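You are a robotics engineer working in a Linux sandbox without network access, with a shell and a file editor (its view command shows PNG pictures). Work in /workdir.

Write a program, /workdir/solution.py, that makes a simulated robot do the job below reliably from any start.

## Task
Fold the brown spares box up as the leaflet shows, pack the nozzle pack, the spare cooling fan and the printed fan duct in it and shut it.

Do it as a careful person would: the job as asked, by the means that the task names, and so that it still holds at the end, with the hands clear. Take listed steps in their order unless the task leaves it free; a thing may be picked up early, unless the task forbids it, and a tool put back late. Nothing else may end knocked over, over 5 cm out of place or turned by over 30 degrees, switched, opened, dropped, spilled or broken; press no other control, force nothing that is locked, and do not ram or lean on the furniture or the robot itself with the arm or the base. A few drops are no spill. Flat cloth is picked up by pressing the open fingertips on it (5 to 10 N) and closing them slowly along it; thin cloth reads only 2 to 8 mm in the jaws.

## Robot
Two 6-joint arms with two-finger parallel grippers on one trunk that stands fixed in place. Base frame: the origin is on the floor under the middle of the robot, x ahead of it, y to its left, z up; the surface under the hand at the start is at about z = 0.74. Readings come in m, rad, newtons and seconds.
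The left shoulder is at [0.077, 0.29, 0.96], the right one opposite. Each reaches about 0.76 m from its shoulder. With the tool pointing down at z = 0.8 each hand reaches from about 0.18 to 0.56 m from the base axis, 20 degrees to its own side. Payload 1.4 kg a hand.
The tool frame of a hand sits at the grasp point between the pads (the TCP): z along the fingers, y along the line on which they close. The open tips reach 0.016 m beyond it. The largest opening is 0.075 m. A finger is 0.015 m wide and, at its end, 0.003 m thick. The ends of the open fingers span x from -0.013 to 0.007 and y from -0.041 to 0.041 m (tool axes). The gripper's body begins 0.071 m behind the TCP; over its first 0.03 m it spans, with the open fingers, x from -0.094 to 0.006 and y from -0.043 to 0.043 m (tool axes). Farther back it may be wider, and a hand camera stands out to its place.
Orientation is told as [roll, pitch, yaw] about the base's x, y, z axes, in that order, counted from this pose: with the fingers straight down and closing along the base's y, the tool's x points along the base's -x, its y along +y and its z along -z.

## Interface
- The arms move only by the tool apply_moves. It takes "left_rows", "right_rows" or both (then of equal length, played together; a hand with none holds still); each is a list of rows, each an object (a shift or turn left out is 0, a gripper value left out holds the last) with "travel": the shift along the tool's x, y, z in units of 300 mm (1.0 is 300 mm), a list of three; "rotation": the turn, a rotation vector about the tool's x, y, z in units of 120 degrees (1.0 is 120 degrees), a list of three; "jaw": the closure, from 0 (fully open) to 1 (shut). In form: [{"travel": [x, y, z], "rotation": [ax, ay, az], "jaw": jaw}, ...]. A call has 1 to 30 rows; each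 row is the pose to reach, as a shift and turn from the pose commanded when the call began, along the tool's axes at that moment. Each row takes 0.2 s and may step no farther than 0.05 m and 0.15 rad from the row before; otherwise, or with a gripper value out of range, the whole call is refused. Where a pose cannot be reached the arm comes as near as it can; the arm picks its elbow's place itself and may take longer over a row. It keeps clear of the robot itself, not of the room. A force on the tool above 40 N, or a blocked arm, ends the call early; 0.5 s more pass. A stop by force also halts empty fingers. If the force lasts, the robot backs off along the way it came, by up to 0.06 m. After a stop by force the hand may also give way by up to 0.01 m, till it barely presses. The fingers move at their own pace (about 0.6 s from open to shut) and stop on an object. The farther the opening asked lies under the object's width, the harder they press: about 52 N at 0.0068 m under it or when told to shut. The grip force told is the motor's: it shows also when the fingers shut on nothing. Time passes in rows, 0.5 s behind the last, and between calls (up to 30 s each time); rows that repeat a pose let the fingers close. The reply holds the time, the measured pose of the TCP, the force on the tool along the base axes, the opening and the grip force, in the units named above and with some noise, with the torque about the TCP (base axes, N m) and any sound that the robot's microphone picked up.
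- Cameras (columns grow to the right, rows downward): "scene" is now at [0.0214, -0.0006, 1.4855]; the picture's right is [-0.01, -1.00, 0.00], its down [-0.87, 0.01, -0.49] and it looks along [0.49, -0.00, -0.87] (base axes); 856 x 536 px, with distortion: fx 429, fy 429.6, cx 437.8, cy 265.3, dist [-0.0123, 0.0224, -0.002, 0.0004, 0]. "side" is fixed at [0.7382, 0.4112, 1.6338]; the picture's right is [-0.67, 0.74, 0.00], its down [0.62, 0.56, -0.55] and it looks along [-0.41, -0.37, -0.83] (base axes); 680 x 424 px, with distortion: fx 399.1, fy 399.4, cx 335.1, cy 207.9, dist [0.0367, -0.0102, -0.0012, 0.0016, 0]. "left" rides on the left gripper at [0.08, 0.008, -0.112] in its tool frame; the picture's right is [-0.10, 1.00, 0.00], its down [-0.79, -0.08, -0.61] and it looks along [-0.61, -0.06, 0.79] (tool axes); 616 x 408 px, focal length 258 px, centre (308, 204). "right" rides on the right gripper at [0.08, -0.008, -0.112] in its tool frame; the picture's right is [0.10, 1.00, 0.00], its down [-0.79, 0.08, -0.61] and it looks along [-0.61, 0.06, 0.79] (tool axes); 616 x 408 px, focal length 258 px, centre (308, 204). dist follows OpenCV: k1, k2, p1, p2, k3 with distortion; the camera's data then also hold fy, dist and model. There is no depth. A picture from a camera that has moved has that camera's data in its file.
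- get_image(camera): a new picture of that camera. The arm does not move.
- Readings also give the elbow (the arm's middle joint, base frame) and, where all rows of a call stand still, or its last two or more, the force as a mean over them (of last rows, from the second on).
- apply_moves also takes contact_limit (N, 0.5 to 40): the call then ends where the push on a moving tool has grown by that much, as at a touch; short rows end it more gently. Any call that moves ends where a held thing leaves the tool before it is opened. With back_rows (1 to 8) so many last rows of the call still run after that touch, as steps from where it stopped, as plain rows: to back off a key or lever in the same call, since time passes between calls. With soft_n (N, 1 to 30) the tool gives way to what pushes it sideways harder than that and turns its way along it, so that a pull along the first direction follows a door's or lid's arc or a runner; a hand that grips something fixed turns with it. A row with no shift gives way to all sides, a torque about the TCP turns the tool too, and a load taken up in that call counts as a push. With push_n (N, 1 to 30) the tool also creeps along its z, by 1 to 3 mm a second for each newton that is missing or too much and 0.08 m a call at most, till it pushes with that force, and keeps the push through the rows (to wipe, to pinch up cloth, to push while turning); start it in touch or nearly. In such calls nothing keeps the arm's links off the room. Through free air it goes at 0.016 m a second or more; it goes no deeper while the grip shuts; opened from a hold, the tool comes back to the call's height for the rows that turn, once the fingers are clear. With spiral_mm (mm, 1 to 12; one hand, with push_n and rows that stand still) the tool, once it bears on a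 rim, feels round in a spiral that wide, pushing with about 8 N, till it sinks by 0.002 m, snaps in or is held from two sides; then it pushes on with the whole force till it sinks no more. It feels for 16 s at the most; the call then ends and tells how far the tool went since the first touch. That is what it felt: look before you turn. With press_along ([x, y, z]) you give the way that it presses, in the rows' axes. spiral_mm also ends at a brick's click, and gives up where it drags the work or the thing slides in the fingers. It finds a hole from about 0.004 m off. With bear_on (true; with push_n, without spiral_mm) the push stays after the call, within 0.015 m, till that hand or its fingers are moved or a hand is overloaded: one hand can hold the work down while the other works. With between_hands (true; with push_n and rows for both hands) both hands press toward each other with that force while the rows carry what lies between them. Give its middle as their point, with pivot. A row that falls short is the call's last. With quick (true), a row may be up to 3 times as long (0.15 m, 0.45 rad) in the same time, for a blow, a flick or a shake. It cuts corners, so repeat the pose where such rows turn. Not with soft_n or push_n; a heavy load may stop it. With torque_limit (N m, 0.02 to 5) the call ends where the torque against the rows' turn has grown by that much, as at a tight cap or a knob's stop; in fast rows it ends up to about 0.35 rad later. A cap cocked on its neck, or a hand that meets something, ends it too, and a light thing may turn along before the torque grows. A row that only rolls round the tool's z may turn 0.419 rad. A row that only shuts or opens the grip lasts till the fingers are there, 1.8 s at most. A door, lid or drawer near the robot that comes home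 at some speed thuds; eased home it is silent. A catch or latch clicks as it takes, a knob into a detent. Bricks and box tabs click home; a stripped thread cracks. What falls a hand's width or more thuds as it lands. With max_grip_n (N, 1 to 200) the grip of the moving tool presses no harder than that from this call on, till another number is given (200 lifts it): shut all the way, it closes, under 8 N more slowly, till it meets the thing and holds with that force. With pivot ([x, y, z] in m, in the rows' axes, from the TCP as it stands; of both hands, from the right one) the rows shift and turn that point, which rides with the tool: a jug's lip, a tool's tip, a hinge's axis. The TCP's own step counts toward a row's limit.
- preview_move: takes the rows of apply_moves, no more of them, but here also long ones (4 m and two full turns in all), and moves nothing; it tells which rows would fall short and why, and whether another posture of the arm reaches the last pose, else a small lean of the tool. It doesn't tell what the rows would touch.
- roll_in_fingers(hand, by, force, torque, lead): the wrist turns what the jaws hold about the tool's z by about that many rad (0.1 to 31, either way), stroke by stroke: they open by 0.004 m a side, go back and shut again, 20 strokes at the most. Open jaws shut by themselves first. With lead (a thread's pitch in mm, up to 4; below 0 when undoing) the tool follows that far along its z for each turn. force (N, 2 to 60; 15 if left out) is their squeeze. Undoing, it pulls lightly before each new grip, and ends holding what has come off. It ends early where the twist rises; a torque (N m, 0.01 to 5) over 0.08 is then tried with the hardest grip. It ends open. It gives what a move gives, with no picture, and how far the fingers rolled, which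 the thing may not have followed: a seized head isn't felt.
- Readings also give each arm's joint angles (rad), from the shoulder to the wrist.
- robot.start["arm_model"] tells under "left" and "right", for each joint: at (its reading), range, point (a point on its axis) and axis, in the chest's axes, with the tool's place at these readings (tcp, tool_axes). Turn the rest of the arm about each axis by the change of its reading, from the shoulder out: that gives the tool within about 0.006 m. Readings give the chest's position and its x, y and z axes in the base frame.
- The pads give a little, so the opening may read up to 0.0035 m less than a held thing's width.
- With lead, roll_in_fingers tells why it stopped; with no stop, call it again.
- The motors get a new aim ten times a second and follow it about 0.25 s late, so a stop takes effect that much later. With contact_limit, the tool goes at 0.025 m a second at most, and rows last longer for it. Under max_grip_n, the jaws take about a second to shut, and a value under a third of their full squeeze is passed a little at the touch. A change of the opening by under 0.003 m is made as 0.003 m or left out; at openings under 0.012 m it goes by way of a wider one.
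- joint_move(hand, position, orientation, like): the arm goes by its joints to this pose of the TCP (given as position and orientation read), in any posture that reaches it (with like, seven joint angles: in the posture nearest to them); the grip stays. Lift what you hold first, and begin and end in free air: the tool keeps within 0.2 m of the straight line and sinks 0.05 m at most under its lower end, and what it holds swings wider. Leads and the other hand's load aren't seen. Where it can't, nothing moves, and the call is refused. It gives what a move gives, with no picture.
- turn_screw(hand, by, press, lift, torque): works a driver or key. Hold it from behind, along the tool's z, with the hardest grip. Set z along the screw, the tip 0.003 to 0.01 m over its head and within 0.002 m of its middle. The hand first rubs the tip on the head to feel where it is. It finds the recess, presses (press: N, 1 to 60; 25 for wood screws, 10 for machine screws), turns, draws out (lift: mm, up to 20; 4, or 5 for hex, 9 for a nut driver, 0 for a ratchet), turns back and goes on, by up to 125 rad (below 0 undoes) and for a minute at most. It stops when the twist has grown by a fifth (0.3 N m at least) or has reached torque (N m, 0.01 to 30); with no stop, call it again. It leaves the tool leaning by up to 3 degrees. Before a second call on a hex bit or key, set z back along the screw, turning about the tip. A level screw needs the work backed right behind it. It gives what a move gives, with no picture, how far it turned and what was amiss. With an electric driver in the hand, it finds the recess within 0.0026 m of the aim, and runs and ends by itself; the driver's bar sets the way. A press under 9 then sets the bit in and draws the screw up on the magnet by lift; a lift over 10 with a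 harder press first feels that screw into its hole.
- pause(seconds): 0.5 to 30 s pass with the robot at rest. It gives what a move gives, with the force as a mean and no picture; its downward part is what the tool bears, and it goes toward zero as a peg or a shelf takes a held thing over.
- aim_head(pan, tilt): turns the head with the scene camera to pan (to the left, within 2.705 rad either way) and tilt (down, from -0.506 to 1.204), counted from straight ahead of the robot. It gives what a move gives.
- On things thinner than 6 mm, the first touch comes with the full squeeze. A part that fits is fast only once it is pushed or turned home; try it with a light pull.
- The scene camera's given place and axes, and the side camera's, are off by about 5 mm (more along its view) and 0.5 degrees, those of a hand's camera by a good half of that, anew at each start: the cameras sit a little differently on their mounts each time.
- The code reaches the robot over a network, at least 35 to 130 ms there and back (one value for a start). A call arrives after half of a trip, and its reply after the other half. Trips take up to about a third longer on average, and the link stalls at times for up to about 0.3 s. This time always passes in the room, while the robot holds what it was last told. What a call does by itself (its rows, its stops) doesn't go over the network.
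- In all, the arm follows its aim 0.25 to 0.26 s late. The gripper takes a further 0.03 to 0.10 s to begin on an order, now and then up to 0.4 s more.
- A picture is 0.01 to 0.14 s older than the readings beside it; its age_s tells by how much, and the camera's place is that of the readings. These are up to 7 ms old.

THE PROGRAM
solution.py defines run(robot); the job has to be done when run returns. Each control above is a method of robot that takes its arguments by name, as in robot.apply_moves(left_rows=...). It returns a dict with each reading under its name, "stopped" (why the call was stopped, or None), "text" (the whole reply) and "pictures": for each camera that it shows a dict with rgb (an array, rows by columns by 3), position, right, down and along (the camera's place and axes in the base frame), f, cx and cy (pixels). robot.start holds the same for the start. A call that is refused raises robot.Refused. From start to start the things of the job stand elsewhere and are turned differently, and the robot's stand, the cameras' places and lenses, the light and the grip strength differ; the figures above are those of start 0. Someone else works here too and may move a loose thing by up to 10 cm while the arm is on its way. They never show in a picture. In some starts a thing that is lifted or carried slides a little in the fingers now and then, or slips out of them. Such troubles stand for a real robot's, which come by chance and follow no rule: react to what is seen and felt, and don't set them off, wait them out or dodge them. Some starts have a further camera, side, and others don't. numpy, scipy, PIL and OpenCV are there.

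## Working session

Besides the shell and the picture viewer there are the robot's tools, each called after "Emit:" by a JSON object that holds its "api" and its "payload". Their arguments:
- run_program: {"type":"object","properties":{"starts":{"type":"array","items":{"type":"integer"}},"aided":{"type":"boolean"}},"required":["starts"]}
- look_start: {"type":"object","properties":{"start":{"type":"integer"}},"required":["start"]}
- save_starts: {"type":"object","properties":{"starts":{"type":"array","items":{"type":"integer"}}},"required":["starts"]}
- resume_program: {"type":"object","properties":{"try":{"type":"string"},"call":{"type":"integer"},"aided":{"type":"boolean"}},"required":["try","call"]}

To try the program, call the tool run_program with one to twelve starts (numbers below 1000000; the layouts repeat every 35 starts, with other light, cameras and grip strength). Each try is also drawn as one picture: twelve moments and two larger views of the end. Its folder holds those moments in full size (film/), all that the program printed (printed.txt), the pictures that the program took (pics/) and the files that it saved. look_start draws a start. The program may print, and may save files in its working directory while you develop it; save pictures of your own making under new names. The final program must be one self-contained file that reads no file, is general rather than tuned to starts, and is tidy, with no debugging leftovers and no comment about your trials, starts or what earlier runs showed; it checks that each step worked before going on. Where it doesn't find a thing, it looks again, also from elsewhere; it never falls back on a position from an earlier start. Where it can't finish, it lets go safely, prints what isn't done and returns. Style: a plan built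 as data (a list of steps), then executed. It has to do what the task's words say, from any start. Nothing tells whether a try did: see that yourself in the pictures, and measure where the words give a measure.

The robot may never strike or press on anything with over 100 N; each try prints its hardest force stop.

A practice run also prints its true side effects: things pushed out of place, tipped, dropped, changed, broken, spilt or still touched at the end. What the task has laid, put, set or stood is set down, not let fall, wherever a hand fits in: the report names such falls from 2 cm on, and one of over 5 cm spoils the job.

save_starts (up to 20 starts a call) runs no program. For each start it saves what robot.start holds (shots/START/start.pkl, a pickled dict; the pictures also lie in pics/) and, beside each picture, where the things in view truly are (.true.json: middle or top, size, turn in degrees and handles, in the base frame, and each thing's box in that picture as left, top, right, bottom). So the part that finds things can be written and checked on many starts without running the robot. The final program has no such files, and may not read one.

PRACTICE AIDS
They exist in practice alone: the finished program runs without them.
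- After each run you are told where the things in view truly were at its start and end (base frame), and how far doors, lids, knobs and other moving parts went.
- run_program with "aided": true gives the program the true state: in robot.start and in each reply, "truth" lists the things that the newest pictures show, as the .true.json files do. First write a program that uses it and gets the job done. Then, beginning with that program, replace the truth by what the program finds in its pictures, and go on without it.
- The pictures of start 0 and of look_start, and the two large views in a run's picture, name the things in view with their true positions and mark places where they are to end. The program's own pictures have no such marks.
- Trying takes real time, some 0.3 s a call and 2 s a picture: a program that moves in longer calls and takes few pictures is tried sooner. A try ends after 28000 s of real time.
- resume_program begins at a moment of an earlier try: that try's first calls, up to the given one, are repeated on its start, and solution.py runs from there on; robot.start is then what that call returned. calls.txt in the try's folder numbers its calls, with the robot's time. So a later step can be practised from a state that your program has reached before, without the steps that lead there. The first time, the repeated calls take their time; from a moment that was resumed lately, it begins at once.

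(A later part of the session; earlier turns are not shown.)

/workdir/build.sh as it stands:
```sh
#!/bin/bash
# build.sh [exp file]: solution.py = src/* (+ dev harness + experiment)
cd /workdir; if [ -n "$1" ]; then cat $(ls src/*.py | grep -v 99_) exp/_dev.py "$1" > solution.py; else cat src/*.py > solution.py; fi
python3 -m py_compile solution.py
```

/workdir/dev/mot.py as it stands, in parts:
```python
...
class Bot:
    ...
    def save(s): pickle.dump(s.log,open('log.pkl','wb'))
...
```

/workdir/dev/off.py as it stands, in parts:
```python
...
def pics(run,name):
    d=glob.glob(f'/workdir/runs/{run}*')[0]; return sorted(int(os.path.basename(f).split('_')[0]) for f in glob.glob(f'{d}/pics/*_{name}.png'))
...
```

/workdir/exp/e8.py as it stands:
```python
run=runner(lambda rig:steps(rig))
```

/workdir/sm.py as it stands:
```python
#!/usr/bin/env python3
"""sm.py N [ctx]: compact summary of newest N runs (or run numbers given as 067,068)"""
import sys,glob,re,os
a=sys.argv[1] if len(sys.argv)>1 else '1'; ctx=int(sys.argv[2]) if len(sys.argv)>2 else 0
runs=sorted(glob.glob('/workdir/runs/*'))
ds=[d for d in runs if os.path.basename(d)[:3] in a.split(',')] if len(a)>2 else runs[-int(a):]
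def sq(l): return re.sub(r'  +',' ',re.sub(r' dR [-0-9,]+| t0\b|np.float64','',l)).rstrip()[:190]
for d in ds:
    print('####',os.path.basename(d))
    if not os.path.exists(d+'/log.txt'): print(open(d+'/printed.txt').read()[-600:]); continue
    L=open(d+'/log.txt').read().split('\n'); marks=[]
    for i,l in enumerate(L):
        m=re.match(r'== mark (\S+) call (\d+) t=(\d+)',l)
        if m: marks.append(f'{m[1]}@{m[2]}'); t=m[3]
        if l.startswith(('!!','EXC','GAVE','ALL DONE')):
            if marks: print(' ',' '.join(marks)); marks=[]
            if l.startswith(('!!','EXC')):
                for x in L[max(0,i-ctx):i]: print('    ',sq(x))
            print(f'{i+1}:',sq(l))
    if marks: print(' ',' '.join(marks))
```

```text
truly, at the end (base frame, m): brown spares box middle [0.4, 0.134, 0.741], turned 3.0 degrees; nozzle pack middle [0.401, 0.104, 0.752], turned 3.0 degrees; brown spares box inside top [0.4, 0.135, 0.743], turned 3.0 degrees; spare cooling fan middle [0.432, 0.178, 0.753], turned 90.0 degrees; printed fan duct middle [0.369, 0.169, 0.753], turned 92.0 degrees; brown spares box left back ear middle [0.338, 0.197, 0.766], turned to 89.4 degrees (shut 90.0, open 0.0); brown spares box back wall middle [0.397, 0.204, 0.766], turned to 87.7 degrees (shut 90.0, open 0.0); brown spares box right back ear middle [0.456, 0.202, 0.766], turned to 89.4 degrees (shut 90.0, open 0.0); brown spares box lid middle [0.4, 0.141, 0.787], turned to 95.3 degrees (shut 90.0, open 0.0); brown spares box left lid wing middle [0.321, 0.135, 0.769], turned to 98.9 degrees (shut 90.0, open 0.0); brown spares box left side middle [0.314, 0.13, 0.766], turned to 89.8 degrees (shut 90.0, open 0.0); brown spares box right lid wing middle [0.479, 0.142, 0.769],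 turned to 98.6 degrees (shut 90.0, open 0.0)
truly, parts that move: brown spares box left side turns from 90 (shut) to 0 (open) degrees: -0 at the start, -0 to 141 on the way, 89.8 at the end; brown spares box left back ear turns from 90 (shut) to 0 (open) degrees: 0 at the start, -13.3 to 154.4 on the way, 89.4 at the end; brown spares box left front ear turns from 90 (shut) to 0 (open) degrees: -0 at the start, -13.4 to 152.9 on the way, 89.6 at the end; brown spares box back wall turns from 90 (shut) to 0 (open) degrees: -0 at the start, -1 to 90.6 on the way, 87.7 at the end; brown spares box front wall turns from 90 (shut) to 0 (open) degrees: -0 at the start, -0.2 to 90.6 on the way, 89.4 at the end; brown spares box left lid wing turns from 90 (shut) to 0 (open) degrees: 0 at the start, 0 to 166.9 on the way, 98.9 at the end; brown spares box wall top turns from 90 (shut) to 0 (open) degrees: -0 at the start, -0 to 94.7 on the way, 92.3 at the end; brown spares box inner wall turns from 90 (shut) to 0 (open) degrees: 0 at the start, 0 to 154.7 on the way, 86.9 at the end
The box is folded, packed and shut.

start 209: the program ran to its end; ended at 1465 s after 504 calls; force stops 1, the hardest at 72 N; side effects: none; picture: runs/104_start209/film.png
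truly, at the start (base frame, m): brown spares box middle [0.385, 0.283, 0.741], turned -163.0 degrees; nozzle pack middle [0.536, -0.095, 0.758], turned -86.0 degrees; brown spares box inside top [0.386, 0.281, 0.743], turned -163.0 degrees; spare cooling fan middle [0.367, -0.106, 0.759], turned -86.0 degrees; printed fan duct middle [0.452, -0.101, 0.759], turned -86.0 degrees; brown spares box right side middle [0.279, 0.25, 0.741], turned to 0.0 degrees (shut 90.0, open 0.0); brown spares box right back ear middle [0.307, 0.161, 0.741], turned to 0.0 degrees (shut 90.0, open 0.0); brown spares box back wall middle [0.413, 0.193, 0.741], turned to -0.0 degrees (shut 90.0, open 0.0); brown spares box right front ear middle [0.251, 0.341, 0.741], turned to -0.0 degrees (shut 90.0, open 0.0); brown spares box right lid wing middle [0.344, 0.076, 0.741], turned to 0.0 degrees (shut 90.0, open 0.0); brown spares box front wall middle [0.358, 0.372, 0.741], turned to -0.0 degrees (shut 90.0, open 0.0); brown spares box lid middle [0.439, 0.108, 0.741], turned to -0.0 degrees (shut 90.0, open 0.0); brown spares box wall top middle [0.35, 0.399, 0.741], turned to -0.0 degrees (shut 90.0, open 0.0); brown spares box left side middle [0.492, 0.315, 0.741], turned to -0.0 degrees (shut 90.0, open 0.0); brown spares box left back ear middle [0.519, 0.226, 0.741], turned to 0.0 degrees (shut 90.0, open 0.0); brown spares box inner wall middle [0.342, 0.425, 0.741], turned to -0.0 degrees (shut 90.0, open 0.0)
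truly, at the end (base frame, m): brown spares box middle [0.411, 0.14, 0.741], turned 3.0 degrees; nozzle pack middle [0.412, 0.111, 0.752], turned 1.0 degrees; brown spares box inside top [0.411, 0.142, 0.743], turned 3.0 degrees; spare cooling fan middle [0.442, 0.176, 0.753], turned 3.0 degrees; printed fan duct middle [0.379, 0.176, 0.753], turned -86.0 degrees; brown spares box left back ear middle [0.348, 0.202, 0.766], turned to 89.8 degrees (shut 90.0, open 0.0); brown spares box back wall middle [0.407, 0.21, 0.766], turned to 87.7 degrees (shut 90.0, open 0.0); brown spares box right back ear middle [0.466, 0.209, 0.766], turned to 89.8 degrees (shut 90.0, open 0.0); brown spares box lid middle [0.41, 0.147, 0.787], turned to 95.3 degrees (shut 90.0, open 0.0); brown spares box left lid wing middle [0.332, 0.14, 0.769], turned to 100.7 degrees (shut 90.0, open 0.0); brown spares box left side middle [0.324, 0.135, 0.766], turned to 89.8 degrees (shut 90.0, open 0.0); brown spares box right lid wing middle [0.489, 0.149, 0.769], turned to 101.1 degrees (shut 90.0, open 0.0)
truly, parts that move: brown spares box right side turns from 90 (shut) to 0 (open) degrees: 0 at the start, 0 to 141.2 on the way, 89.8 at the end; brown spares box right back ear turns from 90 (shut) to 0 (open) degrees: 0 at the start, -10.7 to 154.1 on the way, 89.8 at the end; brown spares box back wall turns from 90 (shut) to 0 (open) degrees: -0 at the start, -0.7 to 90.6 on the way, 87.7 at the end; brown spares box right front ear turns from 90 (shut) to 0 (open) degrees: -0 at the start, -10.4 to 154.3 on the way, 89.6 at the end; brown spares box right lid wing turns from 90 (shut) to 0 (open) degrees: 0 at the start, 0 to 170.2 on the way, 101.1 at the end; brown spares box front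 wall turns from 90 (shut) to 0 (open) degrees: -0 at the start, -1.2 to 90.8 on the way, 89.4 at the end; brown spares box lid turns from 90 (shut) to 0 (open) degrees: -0 at the start, -0.1 to 95.3 on the way, 95.3 at the end; brown spares box wall top turns from 90 (shut) to 0 (open) degrees: -0 at the start, -2.5 to 93.7 on the way, 90.1 at the end
roll the front wall over till its tabs click: a move fell short
roll the front wall over till its tabs click: a move fell short
The box is folded, packed and shut.

start 210: the program ran to its end; ended at 1421 s after 492 calls; force stops 0; side effects: none; picture: runs/104_start210/film.png
truly, at the start (base frame, m): brown spares box middle [0.389, 0.134, 0.741], turned -5.0 degrees; nozzle pack middle [0.34, -0.228, 0.758], turned 111.0 degrees; brown spares box inside top [0.389, 0.136, 0.743], turned -5.0 degrees; spare cooling fan middle [0.499, -0.167, 0.759], turned 111.0 degrees; printed fan duct middle [0.42, -0.198, 0.759], turned 111.0 degrees; brown spares box left side middle [0.278, 0.144, 0.741], turned to -0.0 degrees (shut 90.0, open 0.0); spares order board middle [0.424, -0.196, 0.744], turned 111.0 degrees; brown spares box left front ear middle [0.27, 0.049, 0.741], turned to -0.0 degrees (shut 90.0, open 0.0); brown spares box front wall middle [0.381, 0.041, 0.741], turned to -0.0 degrees (shut 90.0, open 0.0); brown spares box left back ear middle [0.286, 0.237, 0.741], turned to 0.0 degrees (shut 90.0, open 0.0); brown spares box back wall middle [0.397, 0.228, 0.741], turned to -0.0 degrees (shut 90.0, open 0.0); brown spares box wall top middle [0.379, 0.013, 0.741], turned to -0.0 degrees (shut 90.0, open 0.0); brown spares box inner wall middle [0.376, -0.014, 0.741], turned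 to 0.0 degrees (shut 90.0, open 0.0); brown spares box right side middle [0.5, 0.125, 0.741], turned to -0.0 degrees (shut 90.0, open 0.0); brown spares box left lid wing middle [0.305, 0.327, 0.741], turned to 0.0 degrees (shut 90.0, open 0.0); brown spares box right front ear middle [0.491, 0.03, 0.741], turned to -0.0 degrees (shut 90.0, open 0.0)
truly, at the end (base frame, m): brown spares box middle [0.395, 0.144, 0.741], turned 1.0 degrees; nozzle pack middle [0.398, 0.118, 0.752], turned -176.0 degrees; brown spares box inside top [0.395, 0.146, 0.743], turned 1.0 degrees; spare cooling fan middle [0.429, 0.179, 0.753], turned 179.0 degrees; printed fan duct middle [0.366, 0.176, 0.753], turned -179.0 degrees; brown spares box left back ear middle [0.334, 0.208, 0.766], turned to 89.5 degrees (shut 90.0, open 0.0); brown spares box back wall middle [0.393, 0.214, 0.766], turned to 87.7 degrees (shut 90.0, open 0.0); brown spares box right back ear middle [0.452, 0.211, 0.766], turned to 89.5 degrees (shut 90.0, open 0.0); brown spares box lid middle [0.395, 0.151, 0.787], turned to 95.3 degrees (shut 90.0, open 0.0); brown spares box left lid wing middle [0.316, 0.147, 0.769], turned to 98.9 degrees (shut 90.0, open 0.0); spares order board middle [0.435, -0.193, 0.744], turned 111.0 degrees; brown spares box left side middle [0.308, 0.142, 0.766], turned to 89.8 degrees (shut 90.0, open 0.0); yellow towel middle [0.625, 0.639, 0.765], its own corners [[0.655, 0.739, 0.748], [0.555, 0.658, 0.741], [0.599, 0.518, 0.743], [0.674, 0.686, 0.755]], 20% lying open; brown spares box right lid wing middle [0.474, 0.151, 0.769], turned to 100.4 degrees (shut 90.0, open 0.0); brown spares box right side middle [0.481, 0.146, 0.766], turned to 90.2 degrees (shut 90.0, open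 0.0)
truly, parts that move: brown spares box left side turns from 90 (shut) to 0 (open) degrees: -0 at the start, -0 to 145.4 on the way, 89.8 at the end; brown spares box left front ear turns from 90 (shut) to 0 (open) degrees: -0 at the start, -20.7 to 154.3 on the way, 89.6 at the end; brown spares box front wall turns from 90 (shut) to 0 (open) degrees: -0 at the start, -0.1 to 90.7 on the way, 89.4 at the end; brown spares box left back ear turns from 90 (shut) to 0 (open) degrees: 0 at the start, -21 to 155 on the way, 89.5 at the end; brown spares box back wall turns from 90 (shut) to 0 (open) degrees: -0 at the start, -1.3 to 90.6 on the way, 87.7 at the end; brown spares box wall top turns from 90 (shut) to 0 (open) degrees: -0 at the start, -0 to 93.9 on the way, 91.8 at the end; brown spares box inner wall turns from 90 (shut) to 0 (open) degrees: 0 at the start, 0 to 154.7 on the way, 87.4 at the end; brown spares box right side turns from 90 (shut) to 0 (open) degrees: -0 at the start, -0 to 151.8 on the way, 90.2 at the end
The box is folded, packed and shut.

start 211: the program ran to its end; ended at 1482 s after 512 calls; force stops 0; side effects: none; picture: runs/104_start211/film.png
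truly, at the start (base frame, m): brown spares box middle [0.401, 0.177, 0.741], turned 36.0 degrees; nozzle pack middle [0.455, -0.187, 0.758], turned 83.0 degrees; brown spares box inside top [0.4, 0.178, 0.743], turned 36.0 degrees; spare cooling fan middle [0.624, -0.209, 0.759], turned 83.0 degrees; printed fan duct middle [0.539, -0.198, 0.759], turned 83.0 degrees; brown spares box left side middle [0.311, 0.112, 0.741], turned to 0.0 degrees (shut 90.0, open 0.0); brown spares box left back ear middle [0.256, 0.187, 0.741], turned to 0.0 degrees (shut 90.0, open 0.0); brown spares box left front ear middle [0.367, 0.035, 0.741], turned to -0.0 degrees (shut 90.0, open 0.0); brown spares box back wall middle [0.346, 0.253, 0.741], turned to -0.0 degrees (shut 90.0, open 0.0); brown spares box front wall middle [0.456, 0.101, 0.741], turned to -0.0 degrees (shut 90.0, open 0.0); brown spares box wall top middle [0.472, 0.079, 0.741], turned to -0.0 degrees (shut 90.0, open 0.0); brown spares box left lid wing middle [0.211, 0.268, 0.741], turned to 0.0 degrees (shut 90.0, open 0.0); brown spares box inner wall middle [0.488, 0.056, 0.741], turned to -0.0 degrees (shut 90.0, open 0.0); spares order board middle [0.544, -0.199, 0.744], turned 83.0 degrees; brown spares box lid middle [0.294, 0.324, 0.741], turned to -0.0 degrees (shut 90.0, open 0.0); brown spares box right side middle [0.491, 0.242, 0.741], turned to -0.0 degrees (shut 90.0, open 0.0)
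truly, at the end (base frame, m): brown spares box middle [0.408, 0.14, 0.741], turned 0.0 degrees; nozzle pack middle [0.407, 0.112, 0.752], turned 179.0 degrees; brown spares box inside top [0.408, 0.141, 0.743], turned 0.0 degrees; spare cooling fan middle [0.439, 0.179, 0.753], turned 89.0 degrees; printed fan duct middle [0.377, 0.182, 0.753], turned 180.0 degrees; brown spares box left back ear middle [0.349, 0.206, 0.766], turned to 89.5 degrees (shut 90.0, open 0.0); brown spares box back wall middle [0.408, 0.21, 0.766], turned to 87.7 degrees (shut 90.0, open 0.0); brown spares box right back ear middle [0.467, 0.205, 0.766], turned to 90.1 degrees (shut 90.0, open 0.0); brown spares box left lid wing middle [0.328, 0.145, 0.769], turned to 98.6 degrees (shut 90.0, open 0.0); brown spares box lid middle [0.408, 0.146, 0.787], turned to 95.2 degrees (shut 90.0, open 0.0); brown spares box left side middle [0.321, 0.14, 0.766], turned to 89.8 degrees (shut 90.0, open 0.0); brown spares box right lid wing middle [0.486, 0.144, 0.769], turned to 100.4 degrees (shut 90.0, open 0.0)
truly, parts that move: brown spares box left side turns from 90 (shut) to 0 (open) degrees: 0 at the start, 0 to 147 on the way, 89.8 at the end; brown spares box left back ear turns from 90 (shut) to 0 (open) degrees: 0 at the start, -28.6 to 154.6 on the way, 89.5 at the end; brown spares box left front ear turns from 90 (shut) to 0 (open) degrees: -0 at the start, -28.6 to 154 on the way, 89.6 at the end; brown spares box back wall turns from 90 (shut) to 0 (open) degrees: -0 at the start, -1.7 to 90.6 on the way, 87.7 at the end; brown spares box front wall turns from 90 (shut) to 0 (open) degrees: -0 at the start, -0.2 to 90.7 on the way, 89.4 at the end; brown spares box wall top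 turns from 90 (shut) to 0 (open) degrees: -0 at the start, -0.3 to 94.1 on the way, 91.6 at the end; brown spares box left lid wing turns from 90 (shut) to 0 (open) degrees: 0 at the start, 0 to 165.9 on the way, 98.6 at the end; brown spares box inner wall turns from 90 (shut) to 0 (open) degrees: -0 at the start, -0 to 154.9 on the way, 87.6 at the end
The box is folded, packed and shut.
```

```bash
cd /workdir; ls runs/104_start209 runs/104_start209/film; grep -n -i -v -e 'apply_moves$' -e 'get_image$' -e 'pause$' -e 'joint_move$' runs/104_start20[569]/calls.txt | head -20; python3 - <<'EOF'
from PIL import Image
import glob
ims=[Image.open(f) for f in sorted(glob.glob('runs/104_start*/film.png'))]
print(ims[0].size)
EOF
```

```text
runs/104_start209:
calls.txt
film
film.png
pics
printed.txt
solution.py

runs/104_start209/film:
00_0s.png
01_36s.png
02_76s.png
03_147s.png
04_247s.png
05_401s.png
06_590s.png
07_795s.png
08_886s.png
09_991s.png
10_1221s.png
11_1465s.png
runs/104_start205/calls.txt:3:3 7.1 s aim_head
runs/104_start206/calls.txt:3:3 5.9 s aim_head
runs/104_start209/calls.txt:3:3 6.1 s aim_head
(1280, 1000)
```

View /workdir/runs/104_start209/film.png

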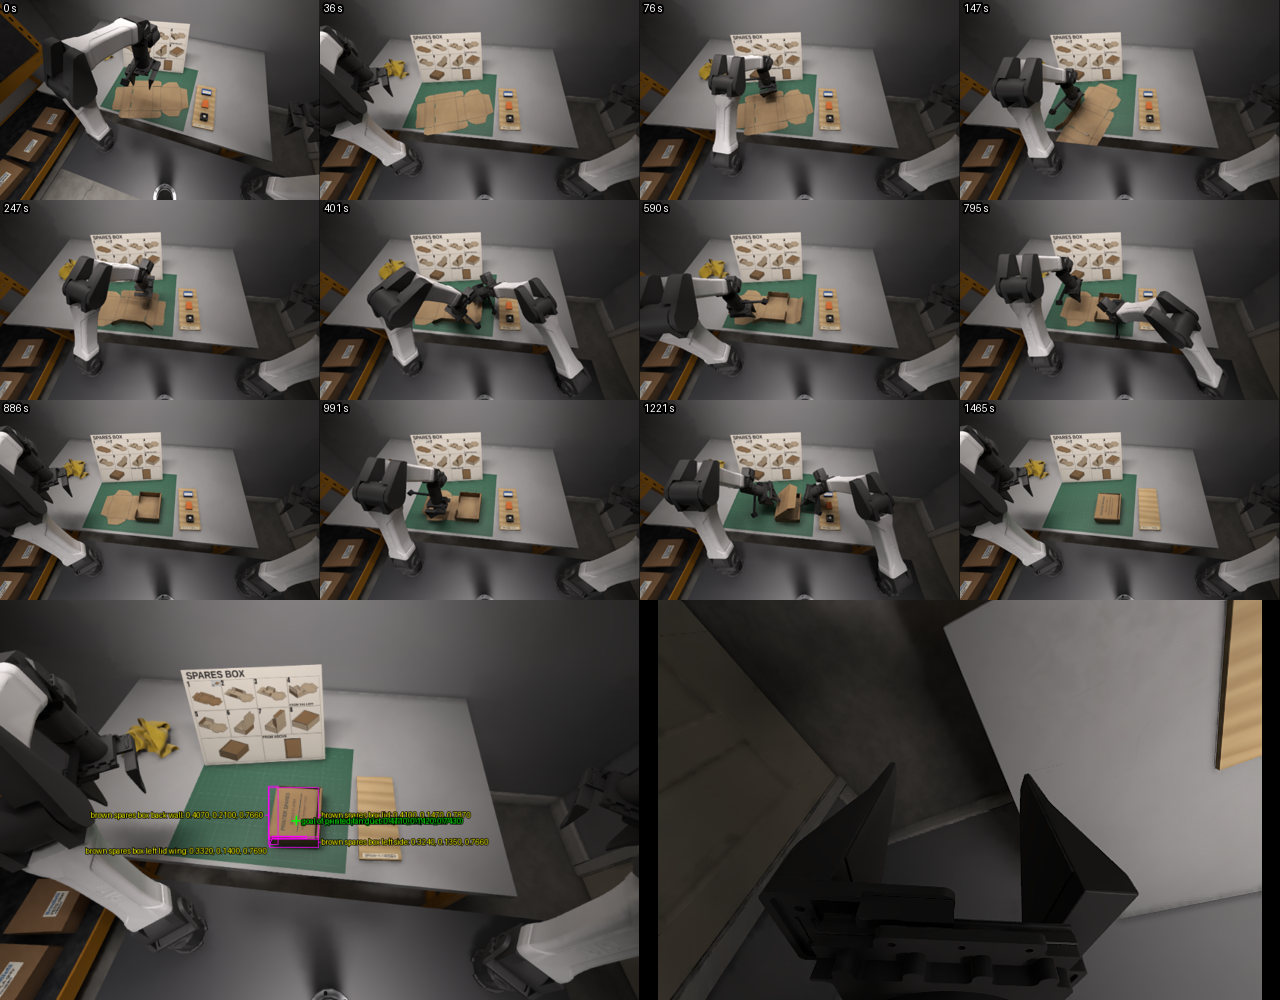

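```bash
cd /workdir && cat > ends.py <<'EOF'
#!/usr/bin/env python3
import sys,glob
from PIL import Image,ImageDraw
fs=sorted(glob.glob(f'/workdir/runs/{sys.argv[1]}_start*')); W,H=308,204
M=Image.new('RGB',(4*W,((len(fs)+3)//4)*H))
for i,d in enumerate(fs):
    im=Image.open(sorted(glob.glob(d+'/pics/*_right.png'))[-1]).convert('RGB').resize((W,H)); ImageDraw.Draw(im).text((3,3),d.split('start')[1],fill='yellow'); M.paste(im,(i%4*W,i//4*H))
M.save('/workdir/tmp/ends.png')
EOF
chmod +x ends.py; ./ends.py 104; ./build.sh exp/e8.py
```

```text
(no output)
```

View /workdir/tmp/ends.png

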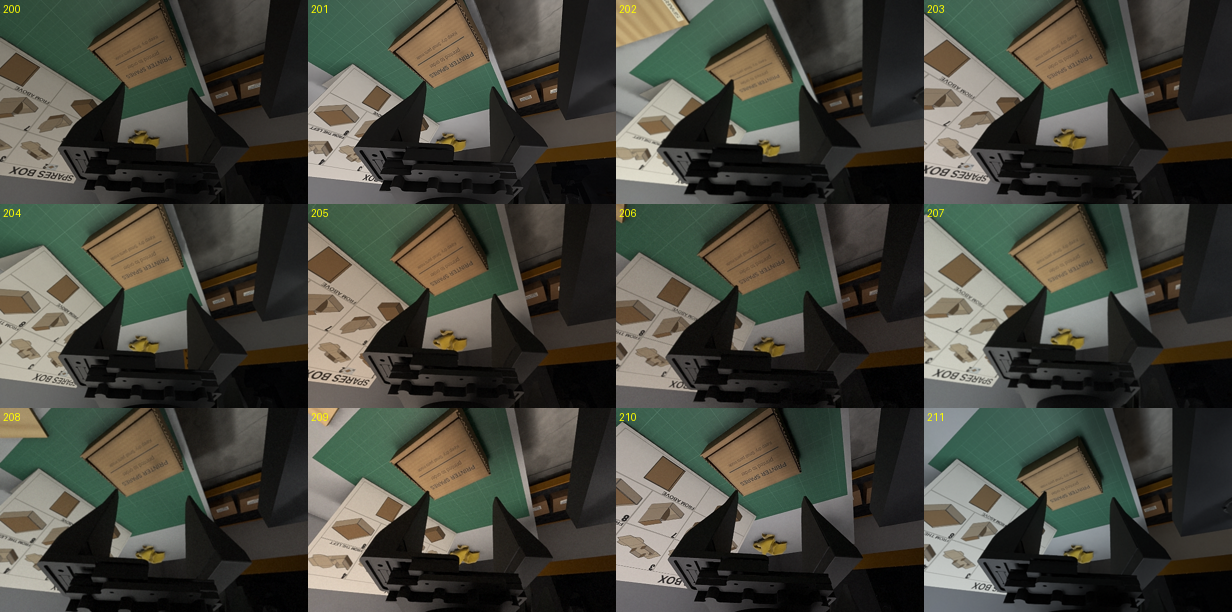

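Emit:
{"api": "run_program", "payload": {"starts": [205,206,209], "aided": true}}

```text
start 205: the program ran to its end; ended at 1465 s after 520 calls; force stops 1, the hardest at 40 N; side effects: none; picture: runs/105_start205/film.png
truly, at the start (base frame, m): brown spares box middle [0.406, 0.064, 0.741], turned -8.0 degrees; nozzle pack middle [0.528, -0.223, 0.758], turned -38.0 degrees; brown spares box inside top [0.406, 0.066, 0.743], turned -8.0 degrees; spare cooling fan middle [0.424, -0.357, 0.759], turned -38.0 degrees; printed fan duct middle [0.476, -0.29, 0.759], turned -38.0 degrees; brown spares box left side middle [0.295, 0.08, 0.741], turned to -0.0 degrees (shut 90.0, open 0.0); brown spares box left front ear middle [0.283, -0.014, 0.741], turned to -0.0 degrees (shut 90.0, open 0.0); brown spares box left back ear middle [0.308, 0.172, 0.741], turned to 0.0 degrees (shut 90.0, open 0.0); brown spares box front wall middle [0.393, -0.029, 0.741], turned to -0.0 degrees (shut 90.0, open 0.0); brown spares box wall top middle [0.389, -0.056, 0.741], turned to -0.0 degrees (shut 90.0, open 0.0); brown spares box inner wall middle [0.385, -0.083, 0.741], turned to 0.0 degrees (shut 90.0, open 0.0); brown spares box back wall middle [0.418, 0.157, 0.741], turned to -0.0 degrees (shut 90.0, open 0.0); brown spares box left lid wing middle [0.332, 0.262, 0.741], turned to 0.0 degrees (shut 90.0, open 0.0); brown spares box right side middle [0.516, 0.049, 0.741], turned to -0.0 degrees (shut 90.0, open 0.0); brown spares box right front ear middle [0.503, -0.045, 0.741], turned to -0.0 degrees (shut 90.0, open 0.0); brown spares box lid middle [0.431, 0.245, 0.741], turned to -0.0 degrees (shut 90.0, open 0.0)
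truly, at the end (base frame, m): brown spares box middle [0.409, 0.14, 0.741], turned -1.0 degrees; nozzle pack middle [0.406, 0.113, 0.752], turned -2.0 degrees; brown spares box inside top [0.409, 0.142, 0.743], turned -1.0 degrees; spare cooling fan middle [0.444, 0.178, 0.753], turned 89.0 degrees; printed fan duct middle [0.381, 0.176, 0.753], turned 88.0 degrees; spares order board middle [0.474, -0.294, 0.744], turned -38.0 degrees; brown spares box left back ear middle [0.351, 0.207, 0.766], turned to 89.9 degrees (shut 90.0, open 0.0); brown spares box back wall middle [0.41, 0.21, 0.766], turned to 87.7 degrees (shut 90.0, open 0.0); brown spares box right back ear middle [0.469, 0.204, 0.766], turned to 89.7 degrees (shut 90.0, open 0.0); brown spares box left lid wing middle [0.329, 0.147, 0.769], turned to 96.3 degrees (shut 90.0, open 0.0); brown spares box lid middle [0.409, 0.147, 0.788], turned to 95.0 degrees (shut 90.0, open 0.0); brown spares box left side middle [0.322, 0.142, 0.766], turned to 89.8 degrees (shut 90.0, open 0.0); brown spares box right lid wing middle [0.488, 0.143, 0.769], turned to 99.0 degrees (shut 90.0, open 0.0); yellow towel middle [0.675, 0.589, 0.765], its own corners [[0.705, 0.689, 0.748], [0.605, 0.608, 0.741], [0.649, 0.468, 0.743], [0.724, 0.636, 0.755]], 20% lying open
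truly, parts that move: brown spares box left side turns from 90 (shut) to 0 (open) degrees: -0 at the start, -0 to 148.3 on the way, 89.8 at the end; brown spares box left front ear turns from 90 (shut) to 0 (open) degrees: -0 at the start, -27.8 to 154 on the way, 89.6 at the end; brown spares box left back ear turns from 90 (shut) to 0 (open) degrees: 0 at the start, -27.8 to 154.2 on the way, 89.9 at the end; brown spares box front wall turns from 90 (shut) to 0 (open) degrees: -0 at the start, -0.1 to 90.6 on the way, 89.4 at the end; brown spares box wall top turns from 90 (shut) to 0 (open) degrees: -0 at the start, -0 to 93.8 on the way, 91.2 at the end; brown spares box inner wall turns from 90 (shut) to 0 (open) degrees: 0 at the start, 0 to 154.8 on the way, 88 at the end; brown spares box back wall turns from 90 (shut) to 0 (open) degrees: -0 at the start, -1.3 to 90.6 on the way, 87.7 at the end; brown spares box left lid wing turns from 90 (shut) to 0 (open) degrees: 0 at the start, 0 to 161.6 on the way, 96.3 at the end

start 206: the program ran to its end; ended at 1442 s after 485 calls; force stops 0; side effects: none; picture: runs/105_start206/film.png
truly, at the start (base frame, m): brown spares box middle [0.395, 0.177, 0.741], turned 17.0 degrees; nozzle pack middle [0.395, -0.153, 0.758], turned 105.0 degrees; brown spares box inside top [0.395, 0.179, 0.743], turned 17.0 degrees; spare cooling fan middle [0.559, -0.11, 0.759], turned 105.0 degrees; printed fan duct middle [0.477, -0.132, 0.759], turned 105.0 degrees; brown spares box left side middle [0.289, 0.145, 0.741], turned to 0.0 degrees (shut 90.0, open 0.0); brown spares box left back ear middle [0.262, 0.234, 0.741], turned to 0.0 degrees (shut 90.0, open 0.0); brown spares box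 left front ear middle [0.317, 0.054, 0.741], turned to -0.0 degrees (shut 90.0, open 0.0); brown spares box back wall middle [0.368, 0.267, 0.741], turned to -0.0 degrees (shut 90.0, open 0.0); brown spares box front wall middle [0.422, 0.088, 0.741], turned to -0.0 degrees (shut 90.0, open 0.0); brown spares box wall top middle [0.431, 0.061, 0.741], turned to -0.0 degrees (shut 90.0, open 0.0); brown spares box inner wall middle [0.439, 0.035, 0.741], turned to -0.0 degrees (shut 90.0, open 0.0); brown spares box left lid wing middle [0.245, 0.325, 0.741], turned to 0.0 degrees (shut 90.0, open 0.0); brown spares box lid middle [0.342, 0.352, 0.741], turned to 0.0 degrees (shut 90.0, open 0.0); brown spares box right side middle [0.501, 0.21, 0.741], turned to -0.0 degrees (shut 90.0, open 0.0); brown spares box right back ear middle [0.474, 0.299, 0.741], turned to 0.0 degrees (shut 90.0, open 0.0)
truly, at the end (base frame, m): brown spares box middle [0.395, 0.146, 0.741], turned 4.0 degrees; nozzle pack middle [0.399, 0.116, 0.752], turned -177.0 degrees; brown spares box inside top [0.395, 0.148, 0.743], turned 4.0 degrees; spare cooling fan middle [0.426, 0.183, 0.753], turned -176.0 degrees; printed fan duct middle [0.361, 0.178, 0.753], turned -176.0 degrees; brown spares box left back ear middle [0.332, 0.208, 0.766], turned to 89.6 degrees (shut 90.0, open 0.0); brown spares box back wall middle [0.39, 0.216, 0.766], turned to 87.7 degrees (shut 90.0, open 0.0); brown spares box right back ear middle [0.449, 0.215, 0.766], turned to 89.5 degrees (shut 90.0, open 0.0); brown spares box lid middle [0.394, 0.153, 0.787], turned to 95.2 degrees (shut 90.0, open 0.0); brown spares box left lid wing middle [0.315, 0.146, 0.769], turned to 99.2 degrees (shut 90.0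, open 0.0); brown spares box left side middle [0.308, 0.141, 0.766], turned to 89.8 degrees (shut 90.0, open 0.0); brown spares box right lid wing middle [0.473, 0.156, 0.769], turned to 99.3 degrees (shut 90.0, open 0.0); brown spares box right side middle [0.481, 0.151, 0.766], turned to 90.3 degrees (shut 90.0, open 0.0)
truly, parts that move: brown spares box left side turns from 90 (shut) to 0 (open) degrees: 0 at the start, 0 to 146.7 on the way, 89.8 at the end; brown spares box left back ear turns from 90 (shut) to 0 (open) degrees: 0 at the start, -27.9 to 154.4 on the way, 89.6 at the end; brown spares box left front ear turns from 90 (shut) to 0 (open) degrees: -0 at the start, -27.9 to 154.2 on the way, 89.6 at the end; brown spares box back wall turns from 90 (shut) to 0 (open) degrees: -0 at the start, -1.2 to 90.6 on the way, 87.7 at the end; brown spares box front wall turns from 90 (shut) to 0 (open) degrees: -0 at the start, -0.1 to 90.7 on the way, 89.4 at the end; brown spares box wall top turns from 90 (shut) to 0 (open) degrees: -0 at the start, -0.4 to 94 on the way, 91.9 at the end; brown spares box inner wall turns from 90 (shut) to 0 (open) degrees: -0 at the start, -0 to 154.8 on the way, 87.3 at the end; brown spares box left lid wing turns from 90 (shut) to 0 (open) degrees: 0 at the start, 0 to 167.2 on the way, 99.2 at the end

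start 209: the program ran to its end; ended at 1562 s after 519 calls; force stops 0; side effects: none; picture: runs/105_start209/film.png
truly, at the start (base frame, m): brown spares box middle [0.385, 0.283, 0.741], turned -163.0 degrees; nozzle pack middle [0.536, -0.095, 0.758], turned -86.0 degrees; brown spares box inside top [0.386, 0.281, 0.743], turned -163.0 degrees; spare cooling fan middle [0.367, -0.106, 0.759], turned -86.0 degrees; printed fan duct middle [0.452, -0.101, 0.759], turned -86.0 degrees; brown spares box right side middle [0.279, 0.25, 0.741], turned to 0.0 degrees (shut 90.0, open 0.0); brown spares box right back ear middle [0.307, 0.161, 0.741], turned to 0.0 degrees (shut 90.0, open 0.0); brown spares box back wall middle [0.413, 0.193, 0.741], turned to -0.0 degrees (shut 90.0, open 0.0); brown spares box right front ear middle [0.251, 0.341, 0.741], turned to -0.0 degrees (shut 90.0, open 0.0); brown spares box right lid wing middle [0.344, 0.076, 0.741], turned to 0.0 degrees (shut 90.0, open 0.0); brown spares box front wall middle [0.358, 0.372, 0.741], turned to -0.0 degrees (shut 90.0, open 0.0); brown spares box lid middle [0.439, 0.108, 0.741], turned to -0.0 degrees (shut 90.0, open 0.0); brown spares box wall top middle [0.35, 0.399, 0.741], turned to -0.0 degrees (shut 90.0, open 0.0); brown spares box left side middle [0.492, 0.315, 0.741], turned to -0.0 degrees (shut 90.0, open 0.0); brown spares box left back ear middle [0.519, 0.226, 0.741], turned to 0.0 degrees (shut 90.0, open 0.0); brown spares box inner wall middle [0.342, 0.425, 0.741], turned to -0.0 degrees (shut 90.0, open 0.0)
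truly, at the end (base frame, m): brown spares box middle [0.404, 0.146, 0.741], turned 1.0 degrees; nozzle pack middle [0.405, 0.118, 0.752], turned -1.0 degrees; brown spares box inside top [0.404, 0.148, 0.743], turned 1.0 degrees; spare cooling fan middle [0.437, 0.182, 0.753], turned 1.0 degrees; printed fan duct middle [0.376, 0.181, 0.753], turned -89.0 degrees; brown spares box left back ear middle [0.344, 0.211, 0.766], turned to 89.4 degrees (shut 90.0, open 0.0); brown spares box back wall middle [0.403, 0.216, 0.766], turned to 87.7 degrees (shut 90.0, open 0.0); brown spares box right back ear middle [0.462, 0.213, 0.766], turned to 89.4 degrees (shut 90.0, open 0.0); brown spares box left lid wing middle [0.326, 0.15, 0.769], turned to 100.4 degrees (shut 90.0, open 0.0); brown spares box lid middle [0.404, 0.153, 0.787], turned to 95.3 degrees (shut 90.0, open 0.0); brown spares box left side middle [0.318, 0.144, 0.766], turned to 89.8 degrees (shut 90.0, open 0.0); brown spares box right lid wing middle [0.483, 0.152, 0.769], turned to 100.2 degrees (shut 90.0, open 0.0)
truly, parts that move: brown spares box right side turns from 90 (shut) to 0 (open) degrees: 0 at the start, 0 to 140 on the way, 89.8 at the end; brown spares box right back ear turns from 90 (shut) to 0 (open) degrees: 0 at the start, -11.5 to 154.2 on the way, 89.4 at the end; brown spares box back wall turns from 90 (shut) to 0 (open) degrees: -0 at the start, -1 to 90.6 on the way, 87.7 at the end; brown spares box right front ear turns from 90 (shut) to 0 (open) degrees: -0 at the start, -11.5 to 154.2 on the way, 89.6 at the end; brown spares box right lid wing turns from 90 (shut) to 0 (open) degrees: 0 at the start, 0 to 168.5 on the way, 100.2 at the end; brown spares box front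 wall turns from 90 (shut) to 0 (open) degrees: -0 at the start, -6 to 90.7 on the way, 89.4 at the end; brown spares box lid turns from 90 (shut) to 0 (open) degrees: -0 at the start, -0.1 to 95.3 on the way, 95.3 at the end; brown spares box wall top turns from 90 (shut) to 0 (open) degrees: -0 at the start, -0.2 to 93.9 on the way, 92 at the end
```

```bash
cd /workdir && cp final_ctx16a.py solution.py; ./sm.py 105 | cut -c1-260; grep -n -e '>> ' runs/105_*/log.txt | grep -v -e heard -e 'joint_move' | cut -c1-230 | head -20; echo; echo "all short/force stops of recent runs:"; for r in runs/09[3-9]* runs/10[25]*; do grep -h -A1 -e 'short by' -e 'passed its limit' -e blocked $r/log.txt | grep -v '^--' | sed -e 's/(the readings.*//' -e 's/out of reach, approached as far as the arm can//' -e 's/SETBACK.*play </ </' | cut -c1-130 | paste - - | sed "s/^/$(basename $r | sed s/_start/:/)/"; done | grep -v 099:122
```

```text
#### 105_start205
  0@6 1@19 2@24 3@50 4@57 5@58 6@71 7@111 8@111 9@127 10@134 11@153 12@173 13@191 14@209 15@217 16@241 17@248 18@327 19@343 20@369 21@394 22@411 23@430 24@431 25@443 26@455 27@467 28@520
407: ALL DONE
#### 105_start206
  0@6 1@19 2@24 3@48 4@55 5@56 6@68 7@108 8@108 9@124 10@124 11@143 12@163 13@181 14@199 15@207 16@231 17@238 18@288 19@304 20@329 21@361 22@377 23@399 24@400 25@412 26@424 27@436 28@485
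384: ALL DONE
#### 105_start209
  0@6 1@19 2@24 3@48 4@57 5@58 6@71 7@71 8@96 9@120 10@127 11@165 12@185 13@203 14@224 15@232 16@248 17@256 18@307 19@323 20@357 21@389 22@406 23@426 24@427 25@439 26@451 27@465 28@519
406: ALL DONE
runs/105_start205/log.txt:30:    >> 31 stopped in row 6 (left hand): the force on the tool passed its limit at 40 N (the readings are from after the stop); the commanded pose is now the measured one
runs/105_start205/log.txt:67:    >> 76 stopped in row 13 (left hand): the held thing left the tool; the commanded pose is now the measured one
runs/105_start205/log.txt:73:    >> 84 the left forearm leant on something, up to 4 N stopped in row 11 (left hand): the held thing left the tool; the commanded pose is now the measured one
runs/105_start205/log.txt:79:    >> 92 stopped in row 20 (left hand): the held thing left the tool; the commanded pose is now the measured one
runs/105_start205/log.txt:184:    >> 222 stopped in row 10 (left hand): the held thing left the tool; the commanded pose is now the measured one
runs/105_start205/log.txt:232:    >> 289 stopped in row 2 (right hand): the held thing left the tool; the commanded pose is now the measured one
runs/105_start205/log.txt:285:    >> 357 stopped in row 14 (left hand): the held thing left the tool; the commanded pose is now the measured one
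runs/105_start206/log.txt:176:    >> 212 stopped in row 10 (left hand): the held thing left the tool; the commanded pose is now the measured one
runs/105_start209/log.txt:35:    >> 37 stopped in row 14 (left hand): the held thing left the tool; the commanded pose is now the measured one
runs/105_start209/log.txt:263:    >> 329 stopped in row 11 (left hand): the held thing left the tool; the commanded pose is now the measured one
runs/105_start209/log.txt:401:    >> 508 stopped in row 3 (left hand): the held thing left the tool; the commanded pose is now the measured one

all short/force stops of recent runs:
093:105    >> 82 stopped in row 21 (left hand): the arm was blocked (hand on something outside); the commanded pose is now the measured o	 83 off l:-65,3,64 e 3,3,-11 dR 1,-2,0 F 4,-1,0 g75/0 | box -1,3,1 y-1 t0 sideL=41 sideR=77
093:108    >> 31 stopped in row 6 (left hand): the force on the tool passed its limit at 40 N 	 32 off l:78,4,66 e -5,4,-10 dR 0,2,0 F -2,2,-1 g75/0 | box -1,3,1 y-1 t0 
093:111    >> 215 stopped in row 7 (left hand): the force on the tool passed its limit at 40 N 	216 off l:-14,-55,86 e 1,3,-5 dR 1,-1,-0 F 0,0,-1 g75/0 | box 2,4,1 y0 t0 front=5
093:87    >> 73 stopped in row 7 (left hand): the force on the tool passed its limit at 40 N 	 74 off l:-77,2,72 e 7,2,-3 dR 1,-2,0 F 2,0,-1 g75/0 | box -11,-3,1 y0 t0 sideL=7
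093:87    >> 136 right hand : row 18 (row 18: the arm would meet the other arm; short by 0.03 m and 0.0 rad)	!!  < swing < go_to_posture < go < pin < bend_ear < fold_ear
093:87    >> 137 left hand : row 2 (row 2: the arm would meet the other arm; short by 0.006 m and 0.017 rad)	    >> 141 right hand : row 29 (row 29: joint 4 at its end (1 is at the shoulder); short by 0.008 m and 0.052 rad)
093:87!!  < swing < go_to_posture < go < park < let_go < recover	    >> 143 right hand : row 1 (row 1: joint 4 at its end (1 is at the shoulder); short by 0.026 m and 0.07 rad)
093:87  box 0.93 418,207,740 2	
094:115    >> 89 stopped in row 8 (left hand): the force on the tool passed its limit at 40 N 	 90 off l:78,2,69 e -5,2,-7 dR 2,2,-0 F -1,-0,-1 g75/0 | box -3,3,1 y-0 t0 sideR=2
094:115    >> 244 stopped in row 2 (left hand): the force on the tool passed its limit at 41 N 	245 off l:-18,-53,92 e -3,3,-8 dR 3,1,1 F -1,-1,-3 g75/0 | box -5,5,0 y0 t0 inner=92 top=1
094:115    >> 320 stopped in row 7 (left hand): the force on the tool passed its limit at 91 N 	!! SETBACK stopped in row 7 (left hand): the force on the tool passed its limit at 91 N 
094:115320 at l:44,-38,11 e 0,0,0 dR 0,0,0 F -2,-0,4 g0/0 | r:-11,-65,20 e 0,0,0 dR 0,0,0 F 1,0,-1 g9/6 | box 10,1,2 y-1 t2 inner=118 top	
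094:117    >> 37 stopped in row 9 (left hand): the force on the tool passed its limit at 42 N 	 38 off l:-62,5,63 e 8,5,-12 dR 1,-3,0 F 6,-2,-2 g75/0 | box 1,3,1 y-0 t0 sideL=31
094:117    >> 221 stopped in row 6 (left hand): the force on the tool passed its limit at 40 N 	222 off l:-12,-56,90 e 3,2,-4 dR 1,-1,-0 F -0,0,-1 g75/0 | box -6,4,1 y-0 t0 front=4
094:120    >> 105 stopped in row 17 (left hand): the force on the tool passed its limit at 40 N 	106 off l:78,0,67 e -6,0,-9 dR 0,4,1 F -3,0,-1 g75/0 | box -5,2,0 y-0 t0 
094:120    >> 111 left hand : row 28 (row 28: joint 4 at its end (1 is at the shoulder); short by 0.005 m and 0.035 rad)	!!  < swing < go_to_posture < go < park < let_go < recover
094:120    >> 112 left hand : row 1 (row 1: joint 4 at its end (1 is at the shoulder); short by 0.009 m and 0.052 rad)	  box 0.91 466,211,740 0
094:120    >> 161 stopped in row 17 (left hand): the force on the tool passed its limit at 48 N 	162 off l:73,3,65 e -11,3,-10 dR -0,4,0 F -9,1,-1 g75/0 | box -7,7,1 y0 t0 sideR=16
097:115    >> 242 left hand : row 9 (row 9: joint 4 at its end (1 is at the shoulder); short by 0.005 m and 0.0 rad)	    >> 244 left hand : row 7 (row 7: joint 4 at its end (1 is at the shoulder); short by 0.01 m and 0.017 rad)
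097:115!!  < swing < go_to_posture < go < park < let_go < recover	    >> 245 left hand : row 1 (row 1: joint 4 at its end (1 is at the shoulder); short by 0.018 m and 0.017 rad)
097:115  box 0.83 406,267,740 0	
097:118    >> 82 stopped in row 21 (left hand): the force on the tool passed its limit at 40 N 	 83 off l:-67,2,66 e 1,2,-9 dR 2,-1,1 F 2,0,-1 g75/0 | box 8,-4,1 y-1 t0 sideL=40
097:132    >> 71 stopped in row 3 (left hand): the force on the tool passed its limit at 40 N 	!! SETBACK stopped in row 3 (left hand): the force on the tool passed its limit at 40 N 
097:132 71 at l:-76,2,21 e 0,0,0 dR 0,0,0 F 2,-1,0 g67/0 | r:-105,-690,239 e 0,0,0 dR 0,0,0 F 0,-0,-0 g75/0 | box 2,0,1 y-1 t0 	
097:133    >> 233 stopped in row 10 (left hand): the force on the tool passed its limit at 40 N 	234 off l:-15,-54,84 e 0,3,-10 dR 3,-1,-0 F 7,-1,-1 g75/0 | box 3,10,1 y1 t0 front=16
099:134    >> 90 stopped in row 16 (left hand): the force on the tool passed its limit at 40 N 	 91 off l:72,0,59 e -12,0,-17 dR 2,4,-1 F -4,0,0 g75/0 | box -8,6,1 y0 t0 sideR=19
099:143    >> 31 stopped in row 7 (left hand): the force on the tool passed its limit at 40 N 	 32 off l:77,5,67 e -6,5,-8 dR 0,3,0 F -8,4,1 g75/0 | box -1,-0,1 y-0 t0 sideR=21
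099:144    >> 434 right hand : row 10 (row 10: the arm would meet the robot's body; short by 0.004 m and 0.0 rad)	  box 0.95 402,137,740 2
105:205    >> 31 stopped in row 6 (left hand): the force on the tool passed its limit at 40 N 	 32 off l:73,3,65 e -10,3,-11 dR 1,3,0 F -3,1,0 g75/0 | box -1,-2,1 y-1 t0 grep: runs/095_start115/log.txt: No such file or directory
```

```bash
cd /workdir && python3 - <<'EOF'
import glob,os,re
for s,(a,b) in (('209',(740,900)),('205',(350,760)),('206',(330,640))):
    d=f'runs/104_start{s}'; pics=sorted(os.path.basename(f)[:-4] for f in glob.glob(d+'/pics/*.png') if '000_' not in f); k=0; o=[]; last=0
    for l in open(d+'/calls.txt'):
        n,t,_,name=l.split()[:4]; t=float(t)
        if name=='get_image': x=f'[{pics[k][:5]}]'; k+=1
        else: x=f"{n}{name[0] if name[0]!='a' else ''}:{t-last:.1f}"
        last=t
        if a<t<b: o.append(x)
    print(s,' '.join(o))
EOF
```

```text
209 224:2.6 225:2.1 226:3.3 227:2.5 [271_l] 229:5.6 [274_l] 231:1.4 [276_l] 233:3.1 234:5.1 [279_r] 236:2.8 237:1.4 238:0.8 239:1.5 240:0.8 241:1.4 242:0.8 243:0.9 244:0.8 245:1.4 246:0.9 247:3.6 248p:1.6 249:3.9 250:1.2 251p:3.6 252:4.3 253:2.4 254:3.2 [300_l] 256:3.0 257:1.7 258:1.8 259:1.5 260:1.0 261p:2.6 262:1.7 263:1.0 264p:2.6 265:1.7 266:0.8 267p:2.6 268:1.6 269:2.1 270:1.4 271:1.0 272:1.4 273p:2.7 274:1.6 275:0.8 276p:2.6 277:2.7 278:0.9 279p:2.6 280:0.8 281p:1.5 282:5.8 283:6.7 284:0.8 285:1.9 286:6.6 287j:0.8 288:3.9 289:0.8 290:1.0 291:1.1 292j:0.8 293:0.9 294:0.8 295:0.9 [342_s] 297:2.8 [344_l] [345_l] 300:2.6 [347_s] [348_s] [349_s] [350_s] 305:4.3 [352_l] 307:3.3 308:1.8
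205 113:1.8 114:3.5 115p:10.6 116:4.0 [149_l] 118:3.7 [151_l] 120:4.4 121:1.6 122:3.5 123p:10.5 124:4.0 [158_l] 126:3.7 [160_l] 128:4.5 129:1.6 130:2.8 131p:10.5 132:3.8 [167_l] 134:5.0 [169_l] 136:2.7 137:2.1 138:1.1 139:2.6 [174_l] 141:6.8 [177_l] 143:7.0 [179_r] 145:1.0 [181_r] 147:3.3 [183_l] 149:2.4 150:2.1 151:6.6 152:2.8 153p:10.6 154:4.5 155:2.4 156:4.2 157:6.0 [195_l] 159:11.9 [197_l] 161:8.0 162:2.6 163:0.8 164:6.4 165:4.7 166j:0.8 167:6.6 168:1.4 169j:0.8 170:0.8 171:0.8 [210_s] 173:2.4 [212_l] [213_l] 176:2.3 [215_s] [216_s] [217_s] [218_s] 181:13.6 [220_l] 183:8.2 184:2.6 185:6.6 186:6.6 187:4.7 188:6.6 189:1.4 190j:0.8 191:0.8 192:0.8 [232_s] 194:2.2 [234_l] [235_l] 197:2.3 [237_s] [238_s] [239_s] [240_s] 202:14.2 [242_l] 204:8.6 205:2.8 [245_r] 207:1.3 [247_r] 209:3.1 [249_l] 211:2.4 212:3.4 213:6.8 214:2.4 215p:10.6 216:2.8 217:2.4 218:4.1 219:6.8 220:2.8 [262_l] 222:14.6 [264_l] 224:8.1 [266_r] 226:1.1 [268_r] 228:3.7 [270_l] 230:2.5 231:2.0 232:6.6 233:3.2 234p:10.5 235:2.8 236:2.4 237:4.2 238:6.7 239:1.6 [282_l]
206 113:3.5 114p:10.6 115:4.0 [148_l] 117:3.6 [150_l] 119:4.1 120:1.6 121:3.5 122p:10.5 123:4.2 [157_l] 125:3.5 [159_l] 127:4.7 128:1.7 129:3.0 130p:10.5 131:3.8 [166_l] 133:11.6 134:1.1 [169_l] 136:6.9 [172_r] 138:1.1 [174_r] 140:3.5 [176_l] 142:2.3 143:2.1 144:6.7 145:3.1 146p:10.6 147:2.8 148:2.4 149:4.2 150:5.9 [187_l] 152:12.0 [190_l] 154:8.0 155:2.2 156:6.4 157:6.6 158:4.9 159:6.7 160:1.4 161j:0.8 162:0.8 163:0.8 [202_s] 165:2.1 [204_l] [205_l] 168:2.1 [207_s] [208_s] [209_s] [210_s] 173:13.3 [212_l] 175:8.1 176:2.8 [215_r] 178:1.1 [217_r] 180:3.3 [220_l] 182:2.5 183:1.8 184:6.8 185:3.2 186p:10.6 187:2.8 188:2.4 189:4.2 190:6.8 191:2.9 [232_l] 193:14.3 [234_l] 195:8.0 [237_r] 197:1.2 [239_r] 199:3.3 [241_l] 201:2.3 202:2.0 203:6.7 204:2.8
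```

```bash
cd /workdir && cat > solution.py <<'EOF'
def run(robot):
    print([l for l in robot.start["text"].split("\n") if not l.startswith(("chest","head","left_ft","right_ft","left_el","right_el"))])
    for c in ("scene","left","right"): robot.get_image(camera=c)
    raise RuntimeError("probe only")
EOF
```

```text
(no output)
```

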